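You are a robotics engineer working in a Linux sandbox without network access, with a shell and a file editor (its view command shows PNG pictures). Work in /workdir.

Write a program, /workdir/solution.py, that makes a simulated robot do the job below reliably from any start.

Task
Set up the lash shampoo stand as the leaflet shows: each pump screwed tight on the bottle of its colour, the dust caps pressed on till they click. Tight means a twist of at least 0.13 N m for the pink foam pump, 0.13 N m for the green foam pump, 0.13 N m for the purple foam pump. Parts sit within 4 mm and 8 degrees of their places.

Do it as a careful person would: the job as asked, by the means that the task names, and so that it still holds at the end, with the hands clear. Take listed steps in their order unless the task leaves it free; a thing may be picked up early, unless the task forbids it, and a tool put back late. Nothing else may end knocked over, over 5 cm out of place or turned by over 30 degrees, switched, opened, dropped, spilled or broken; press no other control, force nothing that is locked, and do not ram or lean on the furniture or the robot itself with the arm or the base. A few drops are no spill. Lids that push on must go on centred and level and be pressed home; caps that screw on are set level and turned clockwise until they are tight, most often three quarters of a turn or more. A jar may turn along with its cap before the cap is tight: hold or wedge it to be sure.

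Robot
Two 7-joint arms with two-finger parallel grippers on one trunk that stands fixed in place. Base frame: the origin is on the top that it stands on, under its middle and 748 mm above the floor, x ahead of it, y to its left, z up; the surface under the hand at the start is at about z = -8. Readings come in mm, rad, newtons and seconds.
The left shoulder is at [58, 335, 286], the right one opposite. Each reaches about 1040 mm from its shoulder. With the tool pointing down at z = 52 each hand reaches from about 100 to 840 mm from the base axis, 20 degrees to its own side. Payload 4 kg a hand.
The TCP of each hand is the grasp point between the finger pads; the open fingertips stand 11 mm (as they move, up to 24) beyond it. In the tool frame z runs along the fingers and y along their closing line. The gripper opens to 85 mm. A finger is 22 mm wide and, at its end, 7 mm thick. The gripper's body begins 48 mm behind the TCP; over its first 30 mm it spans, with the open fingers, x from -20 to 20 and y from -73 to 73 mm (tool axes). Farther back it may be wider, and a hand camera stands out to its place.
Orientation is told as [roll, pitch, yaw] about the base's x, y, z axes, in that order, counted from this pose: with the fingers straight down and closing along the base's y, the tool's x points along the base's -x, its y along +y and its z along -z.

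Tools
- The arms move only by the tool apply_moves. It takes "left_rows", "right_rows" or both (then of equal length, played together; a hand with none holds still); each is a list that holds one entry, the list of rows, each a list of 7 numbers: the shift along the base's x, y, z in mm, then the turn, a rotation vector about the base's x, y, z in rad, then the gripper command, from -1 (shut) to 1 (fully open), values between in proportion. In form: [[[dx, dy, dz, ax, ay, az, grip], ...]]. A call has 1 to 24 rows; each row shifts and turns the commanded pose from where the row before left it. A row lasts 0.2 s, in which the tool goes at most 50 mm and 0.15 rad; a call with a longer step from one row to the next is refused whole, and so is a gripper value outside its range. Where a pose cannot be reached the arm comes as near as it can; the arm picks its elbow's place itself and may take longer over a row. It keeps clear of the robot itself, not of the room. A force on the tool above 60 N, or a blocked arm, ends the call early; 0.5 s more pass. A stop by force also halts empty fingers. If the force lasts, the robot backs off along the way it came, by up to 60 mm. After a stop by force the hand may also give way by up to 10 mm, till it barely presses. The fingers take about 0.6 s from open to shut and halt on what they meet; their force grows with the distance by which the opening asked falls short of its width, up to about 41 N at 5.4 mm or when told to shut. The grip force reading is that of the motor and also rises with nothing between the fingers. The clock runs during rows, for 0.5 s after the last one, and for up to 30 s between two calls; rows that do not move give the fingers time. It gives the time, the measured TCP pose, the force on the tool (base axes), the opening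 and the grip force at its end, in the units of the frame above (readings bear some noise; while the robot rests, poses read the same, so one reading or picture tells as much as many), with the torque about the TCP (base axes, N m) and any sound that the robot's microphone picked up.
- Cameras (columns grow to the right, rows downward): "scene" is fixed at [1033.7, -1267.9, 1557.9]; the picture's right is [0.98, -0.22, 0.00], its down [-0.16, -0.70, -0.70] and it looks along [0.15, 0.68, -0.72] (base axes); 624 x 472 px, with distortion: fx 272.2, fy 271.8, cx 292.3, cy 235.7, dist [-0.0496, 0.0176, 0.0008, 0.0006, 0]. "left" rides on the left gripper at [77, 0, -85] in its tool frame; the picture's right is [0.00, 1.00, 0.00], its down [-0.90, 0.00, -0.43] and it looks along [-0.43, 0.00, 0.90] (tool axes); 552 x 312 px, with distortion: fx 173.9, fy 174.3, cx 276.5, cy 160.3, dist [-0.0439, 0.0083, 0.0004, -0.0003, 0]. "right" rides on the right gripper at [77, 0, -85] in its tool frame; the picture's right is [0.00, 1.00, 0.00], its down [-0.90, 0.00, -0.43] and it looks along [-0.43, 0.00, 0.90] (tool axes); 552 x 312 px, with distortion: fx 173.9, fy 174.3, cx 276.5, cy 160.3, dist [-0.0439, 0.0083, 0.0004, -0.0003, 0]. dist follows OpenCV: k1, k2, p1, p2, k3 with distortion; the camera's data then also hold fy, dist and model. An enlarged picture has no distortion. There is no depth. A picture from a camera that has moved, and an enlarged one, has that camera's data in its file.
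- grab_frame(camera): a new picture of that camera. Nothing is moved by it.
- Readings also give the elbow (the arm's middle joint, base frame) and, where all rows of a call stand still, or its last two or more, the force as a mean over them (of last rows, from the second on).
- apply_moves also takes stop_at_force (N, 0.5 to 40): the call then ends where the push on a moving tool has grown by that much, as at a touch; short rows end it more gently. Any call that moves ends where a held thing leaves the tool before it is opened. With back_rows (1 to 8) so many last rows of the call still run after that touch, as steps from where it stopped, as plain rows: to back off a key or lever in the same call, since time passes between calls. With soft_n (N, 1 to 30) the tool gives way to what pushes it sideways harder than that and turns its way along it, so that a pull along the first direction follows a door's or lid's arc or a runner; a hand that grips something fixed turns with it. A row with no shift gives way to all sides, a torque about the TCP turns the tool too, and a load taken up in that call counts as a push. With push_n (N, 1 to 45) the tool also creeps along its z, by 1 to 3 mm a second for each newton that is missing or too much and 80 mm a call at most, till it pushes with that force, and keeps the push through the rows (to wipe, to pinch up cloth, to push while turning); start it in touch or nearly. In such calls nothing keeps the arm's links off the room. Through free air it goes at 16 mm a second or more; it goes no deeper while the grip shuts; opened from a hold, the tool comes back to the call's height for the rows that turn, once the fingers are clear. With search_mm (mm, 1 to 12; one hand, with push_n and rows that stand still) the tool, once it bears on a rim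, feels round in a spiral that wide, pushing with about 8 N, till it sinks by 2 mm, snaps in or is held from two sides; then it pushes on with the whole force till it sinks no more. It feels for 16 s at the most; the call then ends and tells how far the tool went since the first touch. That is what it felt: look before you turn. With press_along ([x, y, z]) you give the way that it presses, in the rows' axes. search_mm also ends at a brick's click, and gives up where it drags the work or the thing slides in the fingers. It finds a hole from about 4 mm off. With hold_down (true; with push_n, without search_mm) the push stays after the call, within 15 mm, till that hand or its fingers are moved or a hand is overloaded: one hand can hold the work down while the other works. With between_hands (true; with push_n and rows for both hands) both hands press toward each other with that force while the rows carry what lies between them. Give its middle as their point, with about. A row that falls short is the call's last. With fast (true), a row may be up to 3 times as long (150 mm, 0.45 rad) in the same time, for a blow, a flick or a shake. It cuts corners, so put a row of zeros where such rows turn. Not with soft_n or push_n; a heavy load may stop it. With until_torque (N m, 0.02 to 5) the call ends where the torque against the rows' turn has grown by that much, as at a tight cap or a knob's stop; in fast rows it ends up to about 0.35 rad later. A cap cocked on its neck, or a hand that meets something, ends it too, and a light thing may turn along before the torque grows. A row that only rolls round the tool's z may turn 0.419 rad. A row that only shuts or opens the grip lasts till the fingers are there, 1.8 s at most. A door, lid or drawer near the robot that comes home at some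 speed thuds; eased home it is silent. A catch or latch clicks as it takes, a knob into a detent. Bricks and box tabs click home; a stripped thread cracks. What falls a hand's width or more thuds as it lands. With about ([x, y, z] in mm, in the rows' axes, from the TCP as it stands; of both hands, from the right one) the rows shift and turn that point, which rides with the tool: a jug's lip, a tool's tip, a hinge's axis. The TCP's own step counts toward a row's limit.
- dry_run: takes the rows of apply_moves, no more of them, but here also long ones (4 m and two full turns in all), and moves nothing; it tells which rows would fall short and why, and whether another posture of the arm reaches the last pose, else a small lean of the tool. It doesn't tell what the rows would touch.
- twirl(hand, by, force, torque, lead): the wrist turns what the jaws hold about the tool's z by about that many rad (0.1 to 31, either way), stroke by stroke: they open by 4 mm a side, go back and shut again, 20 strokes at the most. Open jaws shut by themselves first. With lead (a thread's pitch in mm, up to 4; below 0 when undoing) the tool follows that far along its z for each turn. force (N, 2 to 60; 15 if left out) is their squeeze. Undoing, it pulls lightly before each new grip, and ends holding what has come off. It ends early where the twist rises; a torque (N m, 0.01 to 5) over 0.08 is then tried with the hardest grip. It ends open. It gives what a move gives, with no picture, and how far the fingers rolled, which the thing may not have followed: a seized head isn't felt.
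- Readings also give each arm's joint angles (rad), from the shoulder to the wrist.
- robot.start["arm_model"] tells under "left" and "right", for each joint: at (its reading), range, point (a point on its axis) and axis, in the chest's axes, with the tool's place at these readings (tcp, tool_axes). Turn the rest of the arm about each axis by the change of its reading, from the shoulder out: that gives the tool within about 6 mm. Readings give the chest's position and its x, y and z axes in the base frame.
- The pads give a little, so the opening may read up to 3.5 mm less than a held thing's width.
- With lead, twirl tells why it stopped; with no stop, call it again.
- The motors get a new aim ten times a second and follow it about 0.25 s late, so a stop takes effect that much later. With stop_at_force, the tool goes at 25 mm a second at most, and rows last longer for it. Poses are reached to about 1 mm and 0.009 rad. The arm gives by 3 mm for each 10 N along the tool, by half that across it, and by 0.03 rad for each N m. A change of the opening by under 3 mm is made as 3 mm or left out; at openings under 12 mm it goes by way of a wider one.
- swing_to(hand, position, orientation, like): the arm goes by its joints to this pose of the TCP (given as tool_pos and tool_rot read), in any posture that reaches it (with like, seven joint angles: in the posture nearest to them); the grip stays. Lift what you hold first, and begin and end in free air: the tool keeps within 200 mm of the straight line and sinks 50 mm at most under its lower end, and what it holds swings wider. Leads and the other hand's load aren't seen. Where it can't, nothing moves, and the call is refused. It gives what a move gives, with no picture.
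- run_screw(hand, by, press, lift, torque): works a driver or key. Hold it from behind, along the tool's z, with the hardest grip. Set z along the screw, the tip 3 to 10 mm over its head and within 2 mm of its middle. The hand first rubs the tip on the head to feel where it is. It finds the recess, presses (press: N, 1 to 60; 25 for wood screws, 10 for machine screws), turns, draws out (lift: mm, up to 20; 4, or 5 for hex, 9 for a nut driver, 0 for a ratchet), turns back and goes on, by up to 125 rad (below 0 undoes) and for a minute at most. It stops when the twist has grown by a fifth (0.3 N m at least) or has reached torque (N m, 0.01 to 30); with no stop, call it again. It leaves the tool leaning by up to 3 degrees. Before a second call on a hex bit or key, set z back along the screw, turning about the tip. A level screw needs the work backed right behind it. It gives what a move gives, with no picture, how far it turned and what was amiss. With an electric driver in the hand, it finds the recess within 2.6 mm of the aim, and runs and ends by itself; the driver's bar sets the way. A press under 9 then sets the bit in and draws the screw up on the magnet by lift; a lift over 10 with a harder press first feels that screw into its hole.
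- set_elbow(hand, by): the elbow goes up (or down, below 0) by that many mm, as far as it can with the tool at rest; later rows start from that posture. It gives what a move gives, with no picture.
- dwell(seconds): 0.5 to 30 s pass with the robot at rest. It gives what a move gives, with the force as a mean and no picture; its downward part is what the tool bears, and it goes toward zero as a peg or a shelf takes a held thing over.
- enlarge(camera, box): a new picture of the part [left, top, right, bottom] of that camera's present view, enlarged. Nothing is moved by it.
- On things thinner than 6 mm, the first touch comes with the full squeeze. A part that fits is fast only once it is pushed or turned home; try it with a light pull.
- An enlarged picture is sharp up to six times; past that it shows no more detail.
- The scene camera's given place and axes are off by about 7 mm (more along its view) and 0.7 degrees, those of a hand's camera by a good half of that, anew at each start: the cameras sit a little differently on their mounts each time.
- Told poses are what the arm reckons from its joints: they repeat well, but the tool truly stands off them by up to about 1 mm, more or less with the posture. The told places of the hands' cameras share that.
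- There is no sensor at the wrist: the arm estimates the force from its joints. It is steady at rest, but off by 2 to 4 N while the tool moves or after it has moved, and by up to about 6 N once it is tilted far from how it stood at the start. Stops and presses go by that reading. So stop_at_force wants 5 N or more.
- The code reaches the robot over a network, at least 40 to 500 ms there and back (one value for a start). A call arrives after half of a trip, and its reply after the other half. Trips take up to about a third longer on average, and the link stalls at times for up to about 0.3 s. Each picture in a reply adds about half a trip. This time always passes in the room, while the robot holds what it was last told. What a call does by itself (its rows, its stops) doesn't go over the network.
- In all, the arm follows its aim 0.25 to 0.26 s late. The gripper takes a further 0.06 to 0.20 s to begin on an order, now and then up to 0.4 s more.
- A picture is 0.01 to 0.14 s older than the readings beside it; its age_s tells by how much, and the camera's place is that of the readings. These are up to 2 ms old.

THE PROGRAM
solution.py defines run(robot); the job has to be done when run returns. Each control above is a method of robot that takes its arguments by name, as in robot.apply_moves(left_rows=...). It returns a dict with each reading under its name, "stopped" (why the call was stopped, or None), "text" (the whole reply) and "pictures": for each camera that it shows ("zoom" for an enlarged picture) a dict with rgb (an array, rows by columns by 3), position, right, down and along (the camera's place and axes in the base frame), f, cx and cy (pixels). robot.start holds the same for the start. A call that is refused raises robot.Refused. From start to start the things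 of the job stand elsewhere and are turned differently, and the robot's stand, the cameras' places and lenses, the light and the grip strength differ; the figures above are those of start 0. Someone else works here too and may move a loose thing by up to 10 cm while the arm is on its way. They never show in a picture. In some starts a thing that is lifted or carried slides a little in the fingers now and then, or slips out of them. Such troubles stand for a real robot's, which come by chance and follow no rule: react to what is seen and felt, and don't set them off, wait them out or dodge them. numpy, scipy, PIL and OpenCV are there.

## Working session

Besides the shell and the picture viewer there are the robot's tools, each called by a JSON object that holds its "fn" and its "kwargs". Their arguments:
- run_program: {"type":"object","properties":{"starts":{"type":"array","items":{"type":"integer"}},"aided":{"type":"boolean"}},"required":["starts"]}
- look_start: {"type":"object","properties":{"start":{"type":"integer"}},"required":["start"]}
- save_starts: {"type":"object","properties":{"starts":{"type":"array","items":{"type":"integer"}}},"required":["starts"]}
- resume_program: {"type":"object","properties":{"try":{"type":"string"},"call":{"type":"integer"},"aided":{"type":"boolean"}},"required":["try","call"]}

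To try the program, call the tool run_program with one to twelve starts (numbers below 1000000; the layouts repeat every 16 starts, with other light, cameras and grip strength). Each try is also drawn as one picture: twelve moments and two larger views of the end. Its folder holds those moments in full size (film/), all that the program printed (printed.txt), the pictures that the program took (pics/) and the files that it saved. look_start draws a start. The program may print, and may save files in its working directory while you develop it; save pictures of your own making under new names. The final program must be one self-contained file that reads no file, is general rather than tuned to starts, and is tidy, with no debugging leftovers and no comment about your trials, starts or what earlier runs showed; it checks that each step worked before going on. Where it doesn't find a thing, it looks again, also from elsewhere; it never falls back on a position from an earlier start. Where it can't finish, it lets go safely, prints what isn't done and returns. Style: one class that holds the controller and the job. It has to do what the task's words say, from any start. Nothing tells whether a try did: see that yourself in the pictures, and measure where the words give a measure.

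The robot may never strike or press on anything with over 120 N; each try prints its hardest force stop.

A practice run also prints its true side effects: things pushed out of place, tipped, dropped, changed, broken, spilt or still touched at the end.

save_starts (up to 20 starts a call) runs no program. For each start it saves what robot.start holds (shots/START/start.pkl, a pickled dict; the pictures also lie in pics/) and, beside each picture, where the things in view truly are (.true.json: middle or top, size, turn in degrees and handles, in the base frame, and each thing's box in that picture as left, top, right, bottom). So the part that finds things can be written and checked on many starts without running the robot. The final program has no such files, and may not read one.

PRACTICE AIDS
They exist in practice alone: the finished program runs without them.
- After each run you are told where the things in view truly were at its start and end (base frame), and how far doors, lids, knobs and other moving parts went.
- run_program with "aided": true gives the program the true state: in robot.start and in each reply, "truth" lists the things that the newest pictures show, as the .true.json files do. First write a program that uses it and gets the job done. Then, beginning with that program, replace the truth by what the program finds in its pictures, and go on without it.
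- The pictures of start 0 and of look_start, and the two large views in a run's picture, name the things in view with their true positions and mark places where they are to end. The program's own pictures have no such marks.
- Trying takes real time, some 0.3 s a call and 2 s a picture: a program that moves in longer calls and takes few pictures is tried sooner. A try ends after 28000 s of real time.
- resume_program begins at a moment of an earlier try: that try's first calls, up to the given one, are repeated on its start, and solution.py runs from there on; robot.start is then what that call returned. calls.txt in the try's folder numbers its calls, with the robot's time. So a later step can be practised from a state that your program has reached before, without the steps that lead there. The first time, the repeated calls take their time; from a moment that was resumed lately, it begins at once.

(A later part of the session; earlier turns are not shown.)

```bash
cd /workdir; cat src/60_job.py src/dev_log.py; cat tmp/ed.py
```

```text
    # ------------------------------------------------------------------ making parts fast

    @staticmethod
    def poses_over(part, station):
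        """Upright tool poses at a station of a seated part, in steps of ten degrees clockwise."""
        return make_pose(part.foot + UP * station, yaw_matrix(-np.radians(np.arange(0, 360, 10))) @ TOOL_DOWN)

    def teams(self, pump, bottle):
        """Ways to turn a pump, the best first: a hand, its arc, and a grasp of the other hand on the bottle, if any."""
        turns, found = self.poses_over(pump, COLLAR_TOP + fingertip(SHOULDER_WIDTH) - THREAD_TRAVEL), []

        def add(hand, costs, grasp, extra):
            for count in (4, 6, 9, 13, 19, 25):
                arcs = np.add.outer(np.arange(len(turns)), np.arange(count)) % len(turns)
                arc = arcs[costs[arcs].mean(1).argmin()]
                found.append(Record(hand=hand, arc=turns[arc], grasp=grasp, cost=extra + costs[arc].mean() + 12 / count))

        for hand in HANDS:
            costs = self.rate(hand, turns, [UP * 55], SHOULDER_WIDTH + 14, [pump, bottle])
            covers = self.cover(self.posture(hand, shifted(turns[:, None], np.outer((0, 25, 55), UP))), SHOULDER_WIDTH + 14)
            add(hand, costs, None, 20 - 4 * pump.failures)
            for grip in self.grips("bottle", BRACING_HOLDS, range(46, 89, 6), True, 9.0, [OTHER[hand]]):
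                poses = self.part_pose(bottle) @ self.grip_poses(grip, np.radians(np.arange(0, 360, 7.5)))
                for pose, cost in zip(poses, self.rate_picks(grip, poses, [bottle]) + self.staleness(bottle, poses)):
                    if np.isfinite(cost):
                        gaps = apart(covers, self.cover(self.posture(grip.hand, pose), grip.width)).min(1)
                        add(hand, costs + np.where(gaps > 2, 3 * np.exp(-gaps / 15), np.inf), Record(grip=grip, pose=pose), cost)
        return sorted((team for team in found if np.isfinite(team.cost)), key=lambda team: team.cost)

    def team_up(self, pump):
        """Has one hand hold a pump's bottle, if that can be done, and brings the other one over the pump."""
        bottle = next(part for part in self.parts if (part.kind, part.colour) == ("bottle", pump.colour))
        for team in distinct(self.teams(pump, bottle), lambda team: team.grasp.pose if team.grasp else team.arc[0], 8):
            if team.grasp is None:
                self.park(OTHER[team.hand])
            elif self.reach_for(team.grasp):
                self.close_on(bottle, team.grasp, self.confirm(pump, team.grasp.grip.hand))
            else:
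                continue
            self.parked.discard(team.hand)
            team.arc = shifted(team.arc, (pump.foot - team.arc[0, :3, 3]) * (1, 1, 0))
            if self.go(team.hand, shifted(team.arc[0], UP * 55), [*team.arc[::3], team.arc[-1]]):
                return team
            break
        raise Trouble(f"no hand gets over the {self.name(pump)}")

    def roll(self, hand, angle, pace, **options):
        """Turns an upright hand clockwise by an angle."""
        count = max(int(np.ceil(abs(angle) / pace)), 1)
        return self.play(hand, [(0, 0, 0, 0, 0, -angle / count)] * count, **options)

    def felt_twist(self, hand, **options):
        """The mean reading of the twist against a hand over a few small clockwise steps."""
        return np.mean([self.roll(hand, 0.05, 0.05, **options)[hand + "_moment"][2] for _ in range(7)][2:])

    def grip_shoulder(self, hand, pose):
        """Shuts the fingers on a pump's shoulder, just over its collar."""
        for tries in range(5):
            self.settle(hand, pose)
            width = self.set_jaws(hand, SHOULDER_WIDTH - 7)
            if -1 - tries / 2 < width - SHOULDER_WIDTH < 2:
                return
            self.set_jaws(hand, SHOULDER_WIDTH + 14)
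            pose = shifted(pose, UP * (1.5 if width > SHOULDER_WIDTH else -2.0))
        raise Trouble("the fingers did not find the pump's shoulder")

    def tighten(self, team):
        """Turns a pump stroke by stroke till it resists; returns the twist that it then bears."""
        hand, start, stroke = team.hand, shifted(team.arc[0], UP * (THREAD_TRAVEL + 1)), np.radians(10) * (len(team.arc) - 1)
        push, enough = (SCREW_PUSH, 2 * TIGHT_TWIST) if team.grasp else (JAM_PUSH, 1.2 * TIGHT_TWIST)
        self.opening[hand] = SHOULDER_WIDTH + 14
        self.move(hand, shifted(start, UP * 32))
        self.lower(hand, start, 8.0)
        turns, twist, stalled = 0.0, 0.0, False
        while twist < enough and turns < 2 * THREAD_TURNS + stalled:
            idle = self.felt_twist(hand) if stalled else None
            self.grip_shoulder(hand, start)
            self.play(hand, np.zeros((3, 6)), push_n=push)
            if stalled:
                twist, stalled = self.felt_twist(hand, push_n=push) - idle, False
            else:
                stalled = bool(self.roll(hand, stroke, 0.2, push_n=push, until_torque=0.35)["stopped"]) or turns > THREAD_TURNS
            start[2, 3] = min(start[2, 3], self.pose(hand)[2, 3])
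            back = (pose_steps(np.array([self.pose(hand), start]))[0, 5] + 0.5) % (2 * np.pi) - 0.5
            turns += max(back, 0.3) / (2 * np.pi)
            self.play(hand, np.zeros((3, 6)), push_n=2)
            self.set_jaws(hand, SHOULDER_WIDTH + 14)
            if twist < enough:
                self.roll(hand, -back, 0.4)
        return twist

    def screw(self, pump):
        """Screws a pump on, and checks its twist and how deep it sits."""
        twist = self.tighten(self.team_up(pump))
        self.back_off()
        if twist < TIGHT_TWIST:
            raise Trouble(f"the {self.name(pump)} did not come tight")
        seat = np.r_[pump.seat[:2], SEAT_HEIGHT["pump"] - THREAD_TRAVEL]
        self.note_seated(pump, seat + UP)
        self.locate(pump)
        if not self.is_on(pump, seat, 3.0):
            raise Trouble(f"the {self.name(pump)} is tight but not all the way down")

    def press_home(self, cap):
        """Presses on a cap with the fingertips till it clicks or sits at the height of one that has."""
        poses = self.poses_over(cap, SHAPES["cap"][-1][1] + fingertip(14.0))
        options = [Record(hand=hand, pose=pose, cost=cost + (hand in self.parked)) for hand in HANDS for pose, cost in
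                   zip(poses, self.rate(hand, poses, [UP * 50], 25.0, [cap]) + 0.3 * self.effort(hand, poses)) if np.isfinite(cost)]
        for option in distinct(sorted(options, key=lambda option: option.cost), lambda option: option.pose, 8):
            hand, home = option.hand, option.pose
            if self.travel(hand, shifted(home, UP * 50), [home], 85.0):
                break
        else:
            raise Trouble("no hand gets over the cap")
        if self.check_stand(hand) > 8:
            raise Trouble("the stand has moved")
        home = shifted(home, (cap.foot - home[:3, 3]) * (1, 1, 0))
        clicks, self.opening[hand] = self.clicks, 14.0
        self.settle(hand, shifted(home, UP * 14))
        if self.lower(hand, shifted(home, -UP * 9)) and self.pose(hand)[2, 3] < home[2, 3] + 9:
            self.play(hand, np.zeros((8, 6)), push_n=CAP_PUSH)
            cap.fast = self.clicks > clicks or abs(self.pose(hand)[2, 3] - home[2, 3]) < 1.5
            self.play(hand, np.zeros((4, 6)), push_n=2)
        self.move(hand, shifted(home, UP * 50))
        if not cap.fast:
            raise Trouble("the cap did not click")

    # ------------------------------------------------------------------ the job

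    def seat_for(self, part):
        """Where on the stand a part belongs: caps and brushes take the first seat that is free."""
        if part.seat is not None:
            return part.seat
        taken = [tuple(other.seat[:2]) for other in self.parts if other.kind == part.kind and other.seat is not None]
        places = [self.pockets[part.colour]] if part.colour else BRUSH_HOLES if part.kind == "brush" else POCKETS
        return np.array([*next(place for place in places if place not in taken), SEAT_HEIGHT[part.kind]])

    def install(self, part):
        clicks = self.clicks
        self.bring(part, self.seat_for(part))
        if part.kind == "pump":
            self.screw(part)
        elif part.kind == "cap" and self.clicks == clicks:
            self.press_home(part)
        part.fast = True

    def difficulty(self, part):
        if self.holder(part):
            return -100.0
        grasps = self.grasps(part, self.seat_for(part)) if part.foot is not None else []
        return (grasps[0].cost if grasps else 12.0) + 5 * max(part.failures - 2, 0) - 20 * (part.foot is None)

    def attempt(self, step, *arguments):
        """Runs a step and tells whether it worked; if not, the hands are drawn clear."""
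        try:
            step(*arguments)
            return True
        except (Trouble, self.robot.Refused) as trouble:
            print(f"Setback: {trouble}.")
            with contextlib.suppress(Trouble, self.robot.Refused):
                self.back_off()
            return False

    def install_all(self, kind):
        """Installs the parts of one kind, the easiest first; tells whether all are done."""
        while pending := [part for part in self.parts if part.kind == kind and not part.fast]:
            part = min(pending, key=self.difficulty) if len(pending) > 1 else pending[0]
            part.failures += not self.attempt(self.install, part)
            if part.failures >= ATTEMPTS:
                return False
        return True

    def clear_hand(self, hand):
        if self.held[hand]:
            self.set_down(hand, self.seat_for(self.held[hand].part))
        self.park(hand)

    def run(self):
        if any(self.attempt(self.get_bearings) for _ in range(3)):
            all(self.install_all(kind) for kind in ("bottle", "pump", "cap", "brush"))
        for hand in sorted(HANDS, key=lambda hand: self.held[hand] is None):
            any(self.attempt(self.clear_hand, hand) for _ in range(2))
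        undone = [self.name(part) for part in self.parts if not part.fast]
        print(f"Not done: {', '.join(undone)}." if undone else "The stand is set up.")


def run(robot):
    LashStandJob(robot).run()


# ---- dev only: logging wrapper
import pickle, time, copy, os
np.set_printoptions(precision=1, suppress=True, linewidth=220)
cv2.setNumThreads(1)
Base = LashStandJob
class LashStandJob(Base):
    dropped = set(); dice = np.random.default_rng()
    n = 0; depth = 0; truth = {}; log = None; pics = 0
    def say(self, *a):
        print(f"[{self.n} {self.state['t']:.0f}s cpu{time.process_time():.0f}]" + " " * self.depth, *a, flush=True)
    def __init__(self, robot):
        if RESUME: robot.start.setdefault('arm_model', pickle.load(open('/workdir/shots/0/start.pkl', 'rb'))['arm_model'])
        super().__init__(robot)
    def snapshot(self, field=False):
        return {k: ({a: b for a, b in v.items() if a not in ('pictures', 'arm_model')} if k == 'state' else v) for k, v in vars(self).items() if k not in ('robot', 'log', 'depth') and (field or k != 'field')}
    def dump(self, tag, **data):
        if self.log is None: self.log = open('log.pkl', 'wb')
        pickle.dump((tag, self.n, data), self.log); self.log.flush()
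    def call(self, control, **a):
        if DROPS and control == 'swing_to' and self.held[a['hand']] and id(self.held[a['hand']].part) not in self.dropped and self.dice.random() < DROPS:
            h = a['hand']; self.dropped.add(id(self.held[h].part)); q = self.angles(h); q = q + self.dice.uniform(0.05, 1) * (np.array(a['like']) - q); p = self.links(h, q).tool
            self.call('swing_to', hand=h, position=p[:3, 3].tolist(), like=q.tolist(), orientation=Rotation.from_matrix(p[:3, :3] @ TOOL_DOWN).as_euler("xyz").tolist())
            pp = self.pose(h) @ self.held[h].in_hand; self.say('FORCED DROP', self.name(self.held[h].part), self.middle(self.held[h].part.kind, pp), pp[:3, 2])
            o = self.opening[h]; self.opening[h] = 70; self.call('apply_moves', **self.rows(h, np.zeros((5, 6)))); self.opening[h] = o
            return self.call('apply_moves', **self.rows(h, np.zeros((1, 6))))
        self.n += 1
        try: r = super().call(control, **a)
        except self.robot.Refused as e:
            self.say('   REFUSED', control, np.array(a.get('position', 0)), np.array(a.get('like', 0)), str(e)[:300]); self.dump('refused', state=self.snapshot(), a=a); raise
        if control == 'swing_to' and np.abs(self.angles(a['hand']) - a['like']).max() > 0.12: self.say('   posture off', np.round(self.angles(a['hand']) - a['like'], 2).tolist(), np.array(a['like']))
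        for t in r.get('truth') or []:
            if 'size' in t and control == 'enlarge': self.seen.append(t)
        extra = [l.split(';')[0].replace('the force on the tool changed by as much as was asked', 'F')[:150] for l in r['text'].split('\n') if l.startswith(('heard', 'stopped')) or 'short' in l]
        if extra:
            h = a.get('hand') or ('left' if 'left_rows' in a else 'right')
            self.say('   !', extra, r.get(h + '_tool_pos'), r.get(h + '_contact_force'))
        return r
    seen = []
    def can_follow(self, hand, path):
        real = self.robot; got = []
        self.robot = Record(Refused=real.Refused, dry_run=lambda **a: got.append(real.dry_run(**a)) or got[-1])
        try: ok = super().can_follow(hand, path)
        finally: self.robot = real
        self.n += 1
        if not ok:
            self.say('   dry run refused', hand, path[-1][:3, 3], got[0]['text'][:330].replace('\n', ' ') if got else 'REFUSED')
            self.dump('dry', state=self.snapshot(), hand=hand, path=path, text=got[0]['text'] if got else '')
        return ok
    def picture(self, hand, box):
        self.seen = []
        v = super().picture(hand, box); self.pics += 1; v.id = self.n
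        self.dump('view', id=v.id, truth=self.seen, load=v.load, jpg=cv2.imencode('.jpg', v.rgb, [cv2.IMWRITE_JPEG_QUALITY, 97, cv2.IMWRITE_JPEG_SAMPLING_FACTOR, cv2.IMWRITE_JPEG_SAMPLING_FACTOR_444])[1],
                  **{k: getattr(v, k) for k in ('hand', 'f', 'told', 'tool', 'centre', 'opening')})
        return v
    def err(self, kind, pose, colour=None):
        n = dict(bottle='foamer bottle', pump='foam pump', cap='dust cap', brush='cleansing brush', stand='foamer stand')[kind]
        c = pose[:3, 3] + pose[:3, 2] * (SHAPES[kind][-1][1] / 2 if kind in SHAPES else -16)
        T = [t for t in self.seen if n in t['name'] and (not colour or colour in t['name'])]
        if not T: return ''
        t = min(T, key=lambda t: norm(c - t['centre']))
        return f"err {c - t['centre']} tilt {np.degrees(np.arccos(np.clip(pose[2, 2], -1, 1))):.0f}/{t['tilt']} yaw {t['yaw']}"
    def fit(self, *a, **k):
        r = super().fit(*a, **k); self.last_fit = r; self.scores.append(r[1]); return r
    scores = []
    def recognise(self, part, pose, views, size=4.0):
        self.dump('recognise', state=self.snapshot(), part=[p is part for p in self.parts].index(True), pose=pose, views=[v.id for v in views], size=size)
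        s = super().recognise(part, pose, views, size); p = self.last_fit[0]; ok = s > SEEN
        if ok: p = self.part_pose(part)
        self.say('recognise', self.name(part), size, [v.id for v in views], ok, f'{s:.2f} col {self.likeness(part, p, views):.2f} std {self.steadiness(part, p):.2f}', self.middle(part.kind, p), 'moved', self.middle(part.kind, p) - self.middle(part.kind, pose), self.err(part.kind, p, part.colour))
        return s
    def confirm(self, part, hand):
        st = pickle.dumps(self.snapshot()); a = part.seen_at
        try: return super().confirm(part, hand)
        finally:
            self.dump('confirm', state=pickle.loads(st), hand=hand, views=[self.n]); p, s = self.last_fit
            self.say('confirm', f'{s:.2f}', 'moved', self.middle(part.kind, p) - a, self.err(part.kind, p, part.colour))
    def search(self, part, views, rests, near, reach=1200):
        self.dump('search', state=self.snapshot(), part=[p is part for p in self.parts].index(True), views=[v.id for v in views], rests=rests, near=near, reach=reach)
        r = super().search(part, views, rests, near, reach)
        self.say('search', self.name(part), len(views), [(round(float(s), 2), self.middle(part.kind, p).round().tolist(), round(float(p[2, 2]), 1)) for p, s in r[:4]], 'TRUE', [(t['centre'], t['tilt']) for t in self.seen if part.kind in t['name'] and 'tray' not in t['name'] and (part.colour or '') in t['name']]); return r
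    def check_hold(self, hand):
        self.scores = []; st = pickle.dumps(self.snapshot()); r = super().check_hold(hand); h = self.held[hand]
        self.dump('hold', state=pickle.loads(st), hand=hand, after=h.in_hand, views=[self.n])
        self.say('hold', f'slid {r:.1f} scores {self.scores[0]:.2f} {max(self.scores):.2f} w {self.state[hand + "_opening"]}', self.err(h.part.kind, self.pose(hand) @ h.in_hand, h.part.colour)); return r
    def check_stand(self, hand):
        self.scores = []; st = pickle.dumps(self.snapshot()); r = super().check_stand(hand)
        self.dump('stand', state=pickle.loads(st), hand=hand, after=self.fixed['stand'], views=[self.n])
        self.say('stand', f'moved {r:.1f} score {self.scores[0]:.2f}', self.err('stand', self.fixed['stand'])); return r
    def roll(self, hand, angle, pace, **k):
        p = self.pose(hand); r = super().roll(hand, angle, pace, **k); self.twists.append(r[hand + '_moment'][2])
        if 'until_torque' in k: self.say('stroke', hand, f'{turn_between(p, self.pose(hand)):.2f}/{angle:.2f}', self.pose(hand)[:3, 3], 'w', r[hand + '_opening'], r[hand + '_contact_force'], 'Mz', r[hand + '_moment'][2])
        return r
    twists = []
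    def felt_twist(self, hand, **k):
        self.twists = []; r = super().felt_twist(hand, **k); self.say('twist', k, self.twists, f'{r:.2f}'); return r
    def team_up(self, pump):
        self.dump('team', state=self.snapshot()); t = super().team_up(pump); self.say('team', t.hand, len(t.arc), f'c{t.cost:.1f}', t.grasp and vars(t.grasp.grip)); return t
    def way_out(self, part, g):
        r = super().way_out(part, g)
        self.say('grasp %s st%d sl%d side%d d%d c%.1f' % (g.grip.hand, g.grip.station, round(np.degrees(g.grip.slant)), g.grip.side, g.grip.depth, g.cost), None if r is None else r[-1]); return r
    def set_jaws(self, hand, opening):
        r = super().set_jaws(hand, opening)
        if (r > opening + 1 or opening < 15) and abs(r - 29.2) > 0.7: self.say('jaws', round(float(opening), 1), r, self.state[hand + '_grasp_force'])
        return r
    def go(self, hand, goal, then=()):
        r = super().go(hand, goal, then)
        if not r: self.say('   no way', hand, self.pose(hand)[:3, 3], goal[:3, 3]); self.dump('noway', state=self.snapshot(), hand=hand, goal=goal, then=then)
        return r
    def attempt(self, step, *a):
        global LIMIT; LIMIT -= 1
        if LIMIT < 0: raise KeyboardInterrupt
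        self.dump('attempt', state=self.snapshot()); self.say('==', step.__name__, *[self.name(x) if isinstance(x, Record) else x for x in a])
        return super().attempt(step, *a)
    def get_bearings(self):
        if RESUME:
            f = open(f'/workdir/runs/{RESUME[0]}/log.pkl', 'rb'); state = self.state
            while True:
                tag, n, data = pickle.load(f)
                if tag == 'field': self.field = data['field']; self.field.distance = self.field.distance.astype(np.float32)
                if 'state' in data and n == RESUME[1]: break
            vars(self).update(data['state']); self.state.update(state); return
        super().get_bearings()
        if self.field: self.dump('field', field=Record(origin=self.field.origin, cell=self.field.cell, distance=np.clip(np.rint(self.field.distance), -100, 127).astype(np.int8)))
        self.say('table', round(self.table, 1), {k: (p[:2, 3].round().tolist(), round(np.degrees(np.arctan2(p[1, 0], p[0, 0])))) for k, p in self.fixed.items()})
def _trace(name):
    inner = getattr(LashStandJob, name)
    def traced(self, *a, **k):
        self.say(name, *[self.name(x) if isinstance(x, Record) else x for x in a if isinstance(x, (Record, str))]); self.depth += 1
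        try: return inner(self, *a, **k)
        finally: self.depth -= 1
    traced.__name__ = name; setattr(LashStandJob, name, traced)
for _n in 'locate nudge set_down carry insert let_go screw press_home back_off survey_table'.split(): _trace(_n)
def run(robot):
    import resource, traceback, sys
    with open('log.txt', 'w') as f, contextlib.redirect_stdout(f):
        try: LashStandJob(robot).run()
        except KeyboardInterrupt: print('limit')
        except Exception: traceback.print_exc(file=f); print('CRASH')
    L = open('log.txt').read().split('\n')
    print(L[-2], 'setbacks', sum('Setback' in l for l in L), 'MB', resource.getrusage(resource.RUSAGE_SELF).ru_maxrss // 1024)
RESUME = None; LIMIT = 1000; DROPS = 0
def sub(f,a,b,n=1):
    s=open('/workdir/src/'+f).read(); assert s.count(a)>=1,(f,a); assert n==0 or s.count(a)==1,('many',f,a); open('/workdir/src/'+f,'w').write(s.replace(a,b))
def func(f,name,new):
    """replace a method or function by name"""
    import re
    s=open('/workdir/src/'+f).read()
    m=re.search(r'^( *)(@[\w.]+\n *)?def '+name+r'\(',s,re.M); assert m,name
    ind=m.group(1); body=s.index('\n',m.end())
    e=re.search(r'\n\n+(?= {0,%d}[^ \n])|\n*\Z'%len(ind),s[body:])
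    open('/workdir/src/'+f,'w').write(s[:m.start()]+new.strip('\n')+s[body+e.start():] if new else s[:m.start()]+s[body+e.end():])
```

```bash
cd /workdir; cat tmp/t2.py | head -50; cat runs/03[345]_*/log.txt | grep -o "'stopped[^']*'" | sed 's/[0-9.]\+/N/g' | sort | uniq -c | sort -rn | head -20; cp -r src tmp/src_035; df -h . | tail -1; nproc
```

```text
import pickle,numpy as np
np.set_printoptions(precision=2,suppress=True,linewidth=220)
D=pickle.load(open('/workdir/tmp/c1.pkl','rb'))+pickle.load(open('/workdir/tmp/c2.pkl','rb'))
def ev(v): t=v['table'].astype(np.float32); return t[:,38:43].mean(1)-t.mean(1)
def without(c,w):
    tot=0;n=0
    for v in c['per']:
        e=ev(v); far=np.abs(np.sin(v['ang'][:,None]-np.radians(np.arange(0,180,15))))>w
        k=(e@far).argmin(); tot+=e@far[:,k]; n+=far[:,k].sum()
    return tot/(n+20)
def bins(c,B,agg):
    r=[]
    for v in c['per']:
        e=ev(v); w=np.cos(v['ang'][:,None]-np.radians(np.arange(0,180,30)))**B; r.append(agg(e@w/(w.sum(0)+2)))
    return np.mean(r) if r else 0
def minview(c):
    r=[ev(v).mean() for v in c['per'] if len(v['ang'])>25]; return np.percentile(r,20) if r else 0
F=dict(s=lambda c:c['s'],w3=lambda c:without(c,.3),w5=lambda c:without(c,.5),w7=lambda c:without(c,.7),b8=lambda c:bins(c,8,np.min),b4=lambda c:bins(c,4,np.min),bm=lambda c:bins(c,12,lambda x:np.sort(x)[:3].mean()),mv=minview)
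for kind in('cap','brush'):
  for tags in(('rec','search2'),('search4',),('search32','search30','search31')):
   for lying in (0,1):
    C=[c for c in D if c['kind']==kind and c['tag'] in tags and (abs(c['pose'][2,2])<.9)==lying]
    P=[c for c in C if c['err']<7]; N=[c for c in C if c['err']>25 and c['other']>5]
    print(kind,tags,'lying' if lying else 'up',len(P),len(N))
    for k,f in F.items():
        if kind=='brush' and k not in('s','w3','mv'): continue
        p=np.sort([f(c) for c in P]); n=-np.sort([-f(c) for c in N]); print('  ',k,p[:6],'med %.2f'%np.median(p) if len(p) else '','|',n[:8])
    586 'stopped in row N (left hand): F'
    108 'stopped in row N (right hand): F'
     75 'stopped in row N (left hand): the arm was blocked (forearm on something outside)'
     29 'stopped in row N (left hand): the torque grew by the amount asked'
     23 'stopped in row N (right hand): the torque grew by the amount asked'
      8 'stopped in row N (left hand): the held thing left the tool'
      7 'stopped in row N (left hand): the arm was blocked (hand on something outside)'
      2 'stopped in row N (right hand): the held thing left the tool'
      2 'stopped in row N (left hand): the force on the tool passed its limit at N N (the readings are from after the stop)'
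      2 'stopped (left hand): the held thing left the tool'
      1 'stopped in row N (right hand): the force on the tool passed its limit at N N (the readings are from after the stop)'
/dev/vda        252G  5.3G   76G   7% /
2
```

```bash
cd /workdir; cat tmp/lg.py; cat tmp/t_search.py; cat tmp/t_rec.py; cat tmp/l.sh
```

```text
exec(open('/workdir/tmp/data.py').read())
class Log:
    def __init__(s,run):
        s.ev=[]; f=open(f'/workdir/runs/{run}/log.pkl','rb'); s.field=None; s.raw={}; s.cache={}
        while True:
            try: e=pickle.load(f)
            except (EOFError,pickle.UnpicklingError): break
            if e[0]=='view': s.raw[e[2]['id']]=e[2]
            elif e[0]=='field': s.field=e[2]['field']; s.field.distance=s.field.distance.astype(np.float32)
            else: s.ev.append(e)
    def event(s,n,tag=None,k=0):
        E=[e for e in s.ev if (tag is None or e[0]==tag)]; m=min(E,key=lambda e:abs(e[1]-n))[1]
        return [e for e in E if e[1]==m][k][2]
    def job(s,n,tag=None,k=0):
        j=LashStandJob.__new__(LashStandJob); j.field=s.field; j.arm_model=ARM; vars(j).update(pickle.loads(pickle.dumps(s.event(n,tag,k)['state']))); return j
    def view(s,i):
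        if i not in s.cache:
            d=dict(s.raw[i]); v=Record(**d); v.rgb=cv2.imdecode(d['jpg'],1); j=s.job(i); j.held={h:None for h in HANDS}; j.prepare(v); v.load=d['load']; s.cache[i]=v
        return s.cache[i]
    def show(s,i,z=1,tag=None):
        v=s.view(i); j=s.job(i,tag); im=cv2.resize(bgr(v),None,fx=z,fy=z,interpolation=cv2.INTER_CUBIC)
        for p in j.parts:
            if p.foot is not None: draw(j,v,p.kind,j.part_pose(p),[p],im,z)
        h=j.held[v.hand]
        if h: draw(j,v,h.part.kind,v.tool@h.in_hand,['load'],im,z)
        cv2.putText(im,str(i),(3,14),0,.5,(0,0,255),1); return im
def plan_view(j,z=3):
    H=(j.field.distance<0).sum(2).T*8.
    im=cv2.applyColorMap(np.uint8(np.clip(H*.85,0,255)),cv2.COLORMAP_TURBO); im[H==0]=0; im=cv2.resize(im,None,fx=z,fy=z,interpolation=0)
    px=lambda q:((q[...,:2]-j.field.origin[:2]+4)/8*z).astype(np.int32)
    for pose,half in j.boxes([]):
        q=transform(pose,np.array([(-1,-1,1),(1,-1,1),(1,1,1),(-1,1,1)])*half); cv2.polylines(im,[px(q)],True,(255,255,255),1)
    for p in j.parts:
        if p.foot is not None:
            for s in placed(j.part_pose(p),part_spheres(p.kind)): cv2.circle(im,tuple(int(v) for v in px(s)),int(s[3]/8*z),dict(pink=(180,120,255),green=(0,255,0),purple=(255,0,160)).get(p.colour,(200,200,200)),-1)
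    return im
exec(open('/workdir/tmp/lg.py').read())
NAMES=dict(bottle='foamer bottle', pump='foam pump', cap='dust cap', brush='cleansing brush')
def truth(L,ids,part):
    T={}
    for i in ids:
        for t in L.raw[i]['truth']:
            if NAMES[part.kind] in t['name'] and (not part.colour or part.colour in t['name']): T[tuple(np.round(np.array(t['centre'])/8))]=t
    return list(T.values())
def judge(part,pose,T):
    c=pose[:3,3]+pose[:3,2]*SHAPES[part.kind][-1][1]/2
    if not T: return 999
    t=min(T,key=lambda t:norm(c-t['centre'])); tilt=np.degrees(np.arccos(np.clip(pose[2,2],-1,1)))
    dt=abs(tilt-t['tilt']); dt=min(dt,abs(180-tilt-t['tilt'])) if part.kind=='cap' else dt
    return norm(c-t['centre'])+dt/3
def fix_hues(L,j):
    if not getattr(j,'hues',None):
        if not hasattr(L,'hues'):
            k=L.job(0,'search'); n=min(e[1] for e in L.ev if e[0]=='search'); ids=[i for i in L.raw if i<=n][-10:]
            k.read_dots([L.view(i) for i in ids]); L.hues=k.hues
        j.hues=L.hues
    return j
def job_of(L,n,e):
    j=LashStandJob.__new__(LashStandJob); j.field=L.field if n>137 else None; j.arm_model=ARM; vars(j).update(pickle.loads(pickle.dumps(e['state']))); return fix_hues(L,j)
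if __name__=='__main__':
  for run in sys.argv[1:]:
    L=Log(run)
    for tag,n,e in L.ev:
        if tag!='search' or n<137 and os.environ.get('LATE'): continue
        j=job_of(L,n,e)
        part=j.parts[e['part']]
        if os.environ.get('KIND',part.kind)!=part.kind or (e['rests']==ODD_RESTS[part.kind] and not os.environ.get('ODD')): continue
        views=[L.view(i) for i in e['views']]; t=time.time(); r=j.search(part,views,e['rests'],e.get('near',part.seen_at),e.get('reach',1200)); T=truth(L,e['views'],part)
        print(run,n,j.name(part),len(views),len(e['rests']),f'{time.time()-t:.1f}s',' '.join(f'{s:.2f}/{judge(part,p,T):.0f}' for p,s in r[:5]),flush=True)
        if len(L.cache)>80: L.cache={}
src=open('/workdir/tmp/t_search.py').read(); exec(src[:src.index('if __name__')])
for run in sys.argv[1:]:
    L=Log(run); c=0
    for tag,n,e in L.ev:
        if tag!='recognise': continue
        j=job_of(L,n,e); part=j.parts[e['part']]
        views=[L.view(i) for i in e['views']]; got=[]
        cr=j.credit; j.credit=lambda part,pose,views: got.append((pose,j.likeness(part,pose,views),j.steadiness(part,pose))) or got[-1][1]*got[-1][2]
        s=j.recognise(part,e['pose'],views,e['size']); pose,l,st=got[0]; err=judge(part,pose,truth(L,e['views'],part)); c+=1
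        if (err<8 and (l*st<0.98 or s<0.27)) or (err>8 and s>0.12): print(run,n,j.name(part),e['size'],f's {s:.2f} like {l:.2f} steady {st:.2f} err {err:.0f} z {pose[2,2]:.2f} seat {part.seat is not None}',flush=True)
        if len(L.cache)>40: L.cache={}
    print(run,c,L.hues)
#!/bin/bash
# l.sh run from to [width]
awk -v a=$2 -v b=$3 '{ if (match($0,/^\[[0-9]+/)) n=substr($0,2,RLENGTH-1)+0; if (n>=a && n<=b) print }' /workdir/runs/$1/log.txt | sed -E 's/^\[([0-9]+) [0-9]+s cpu[0-9]+\]/\1/; s/\.0([],])/\1/g' | cut -c1-${4:-260}
```

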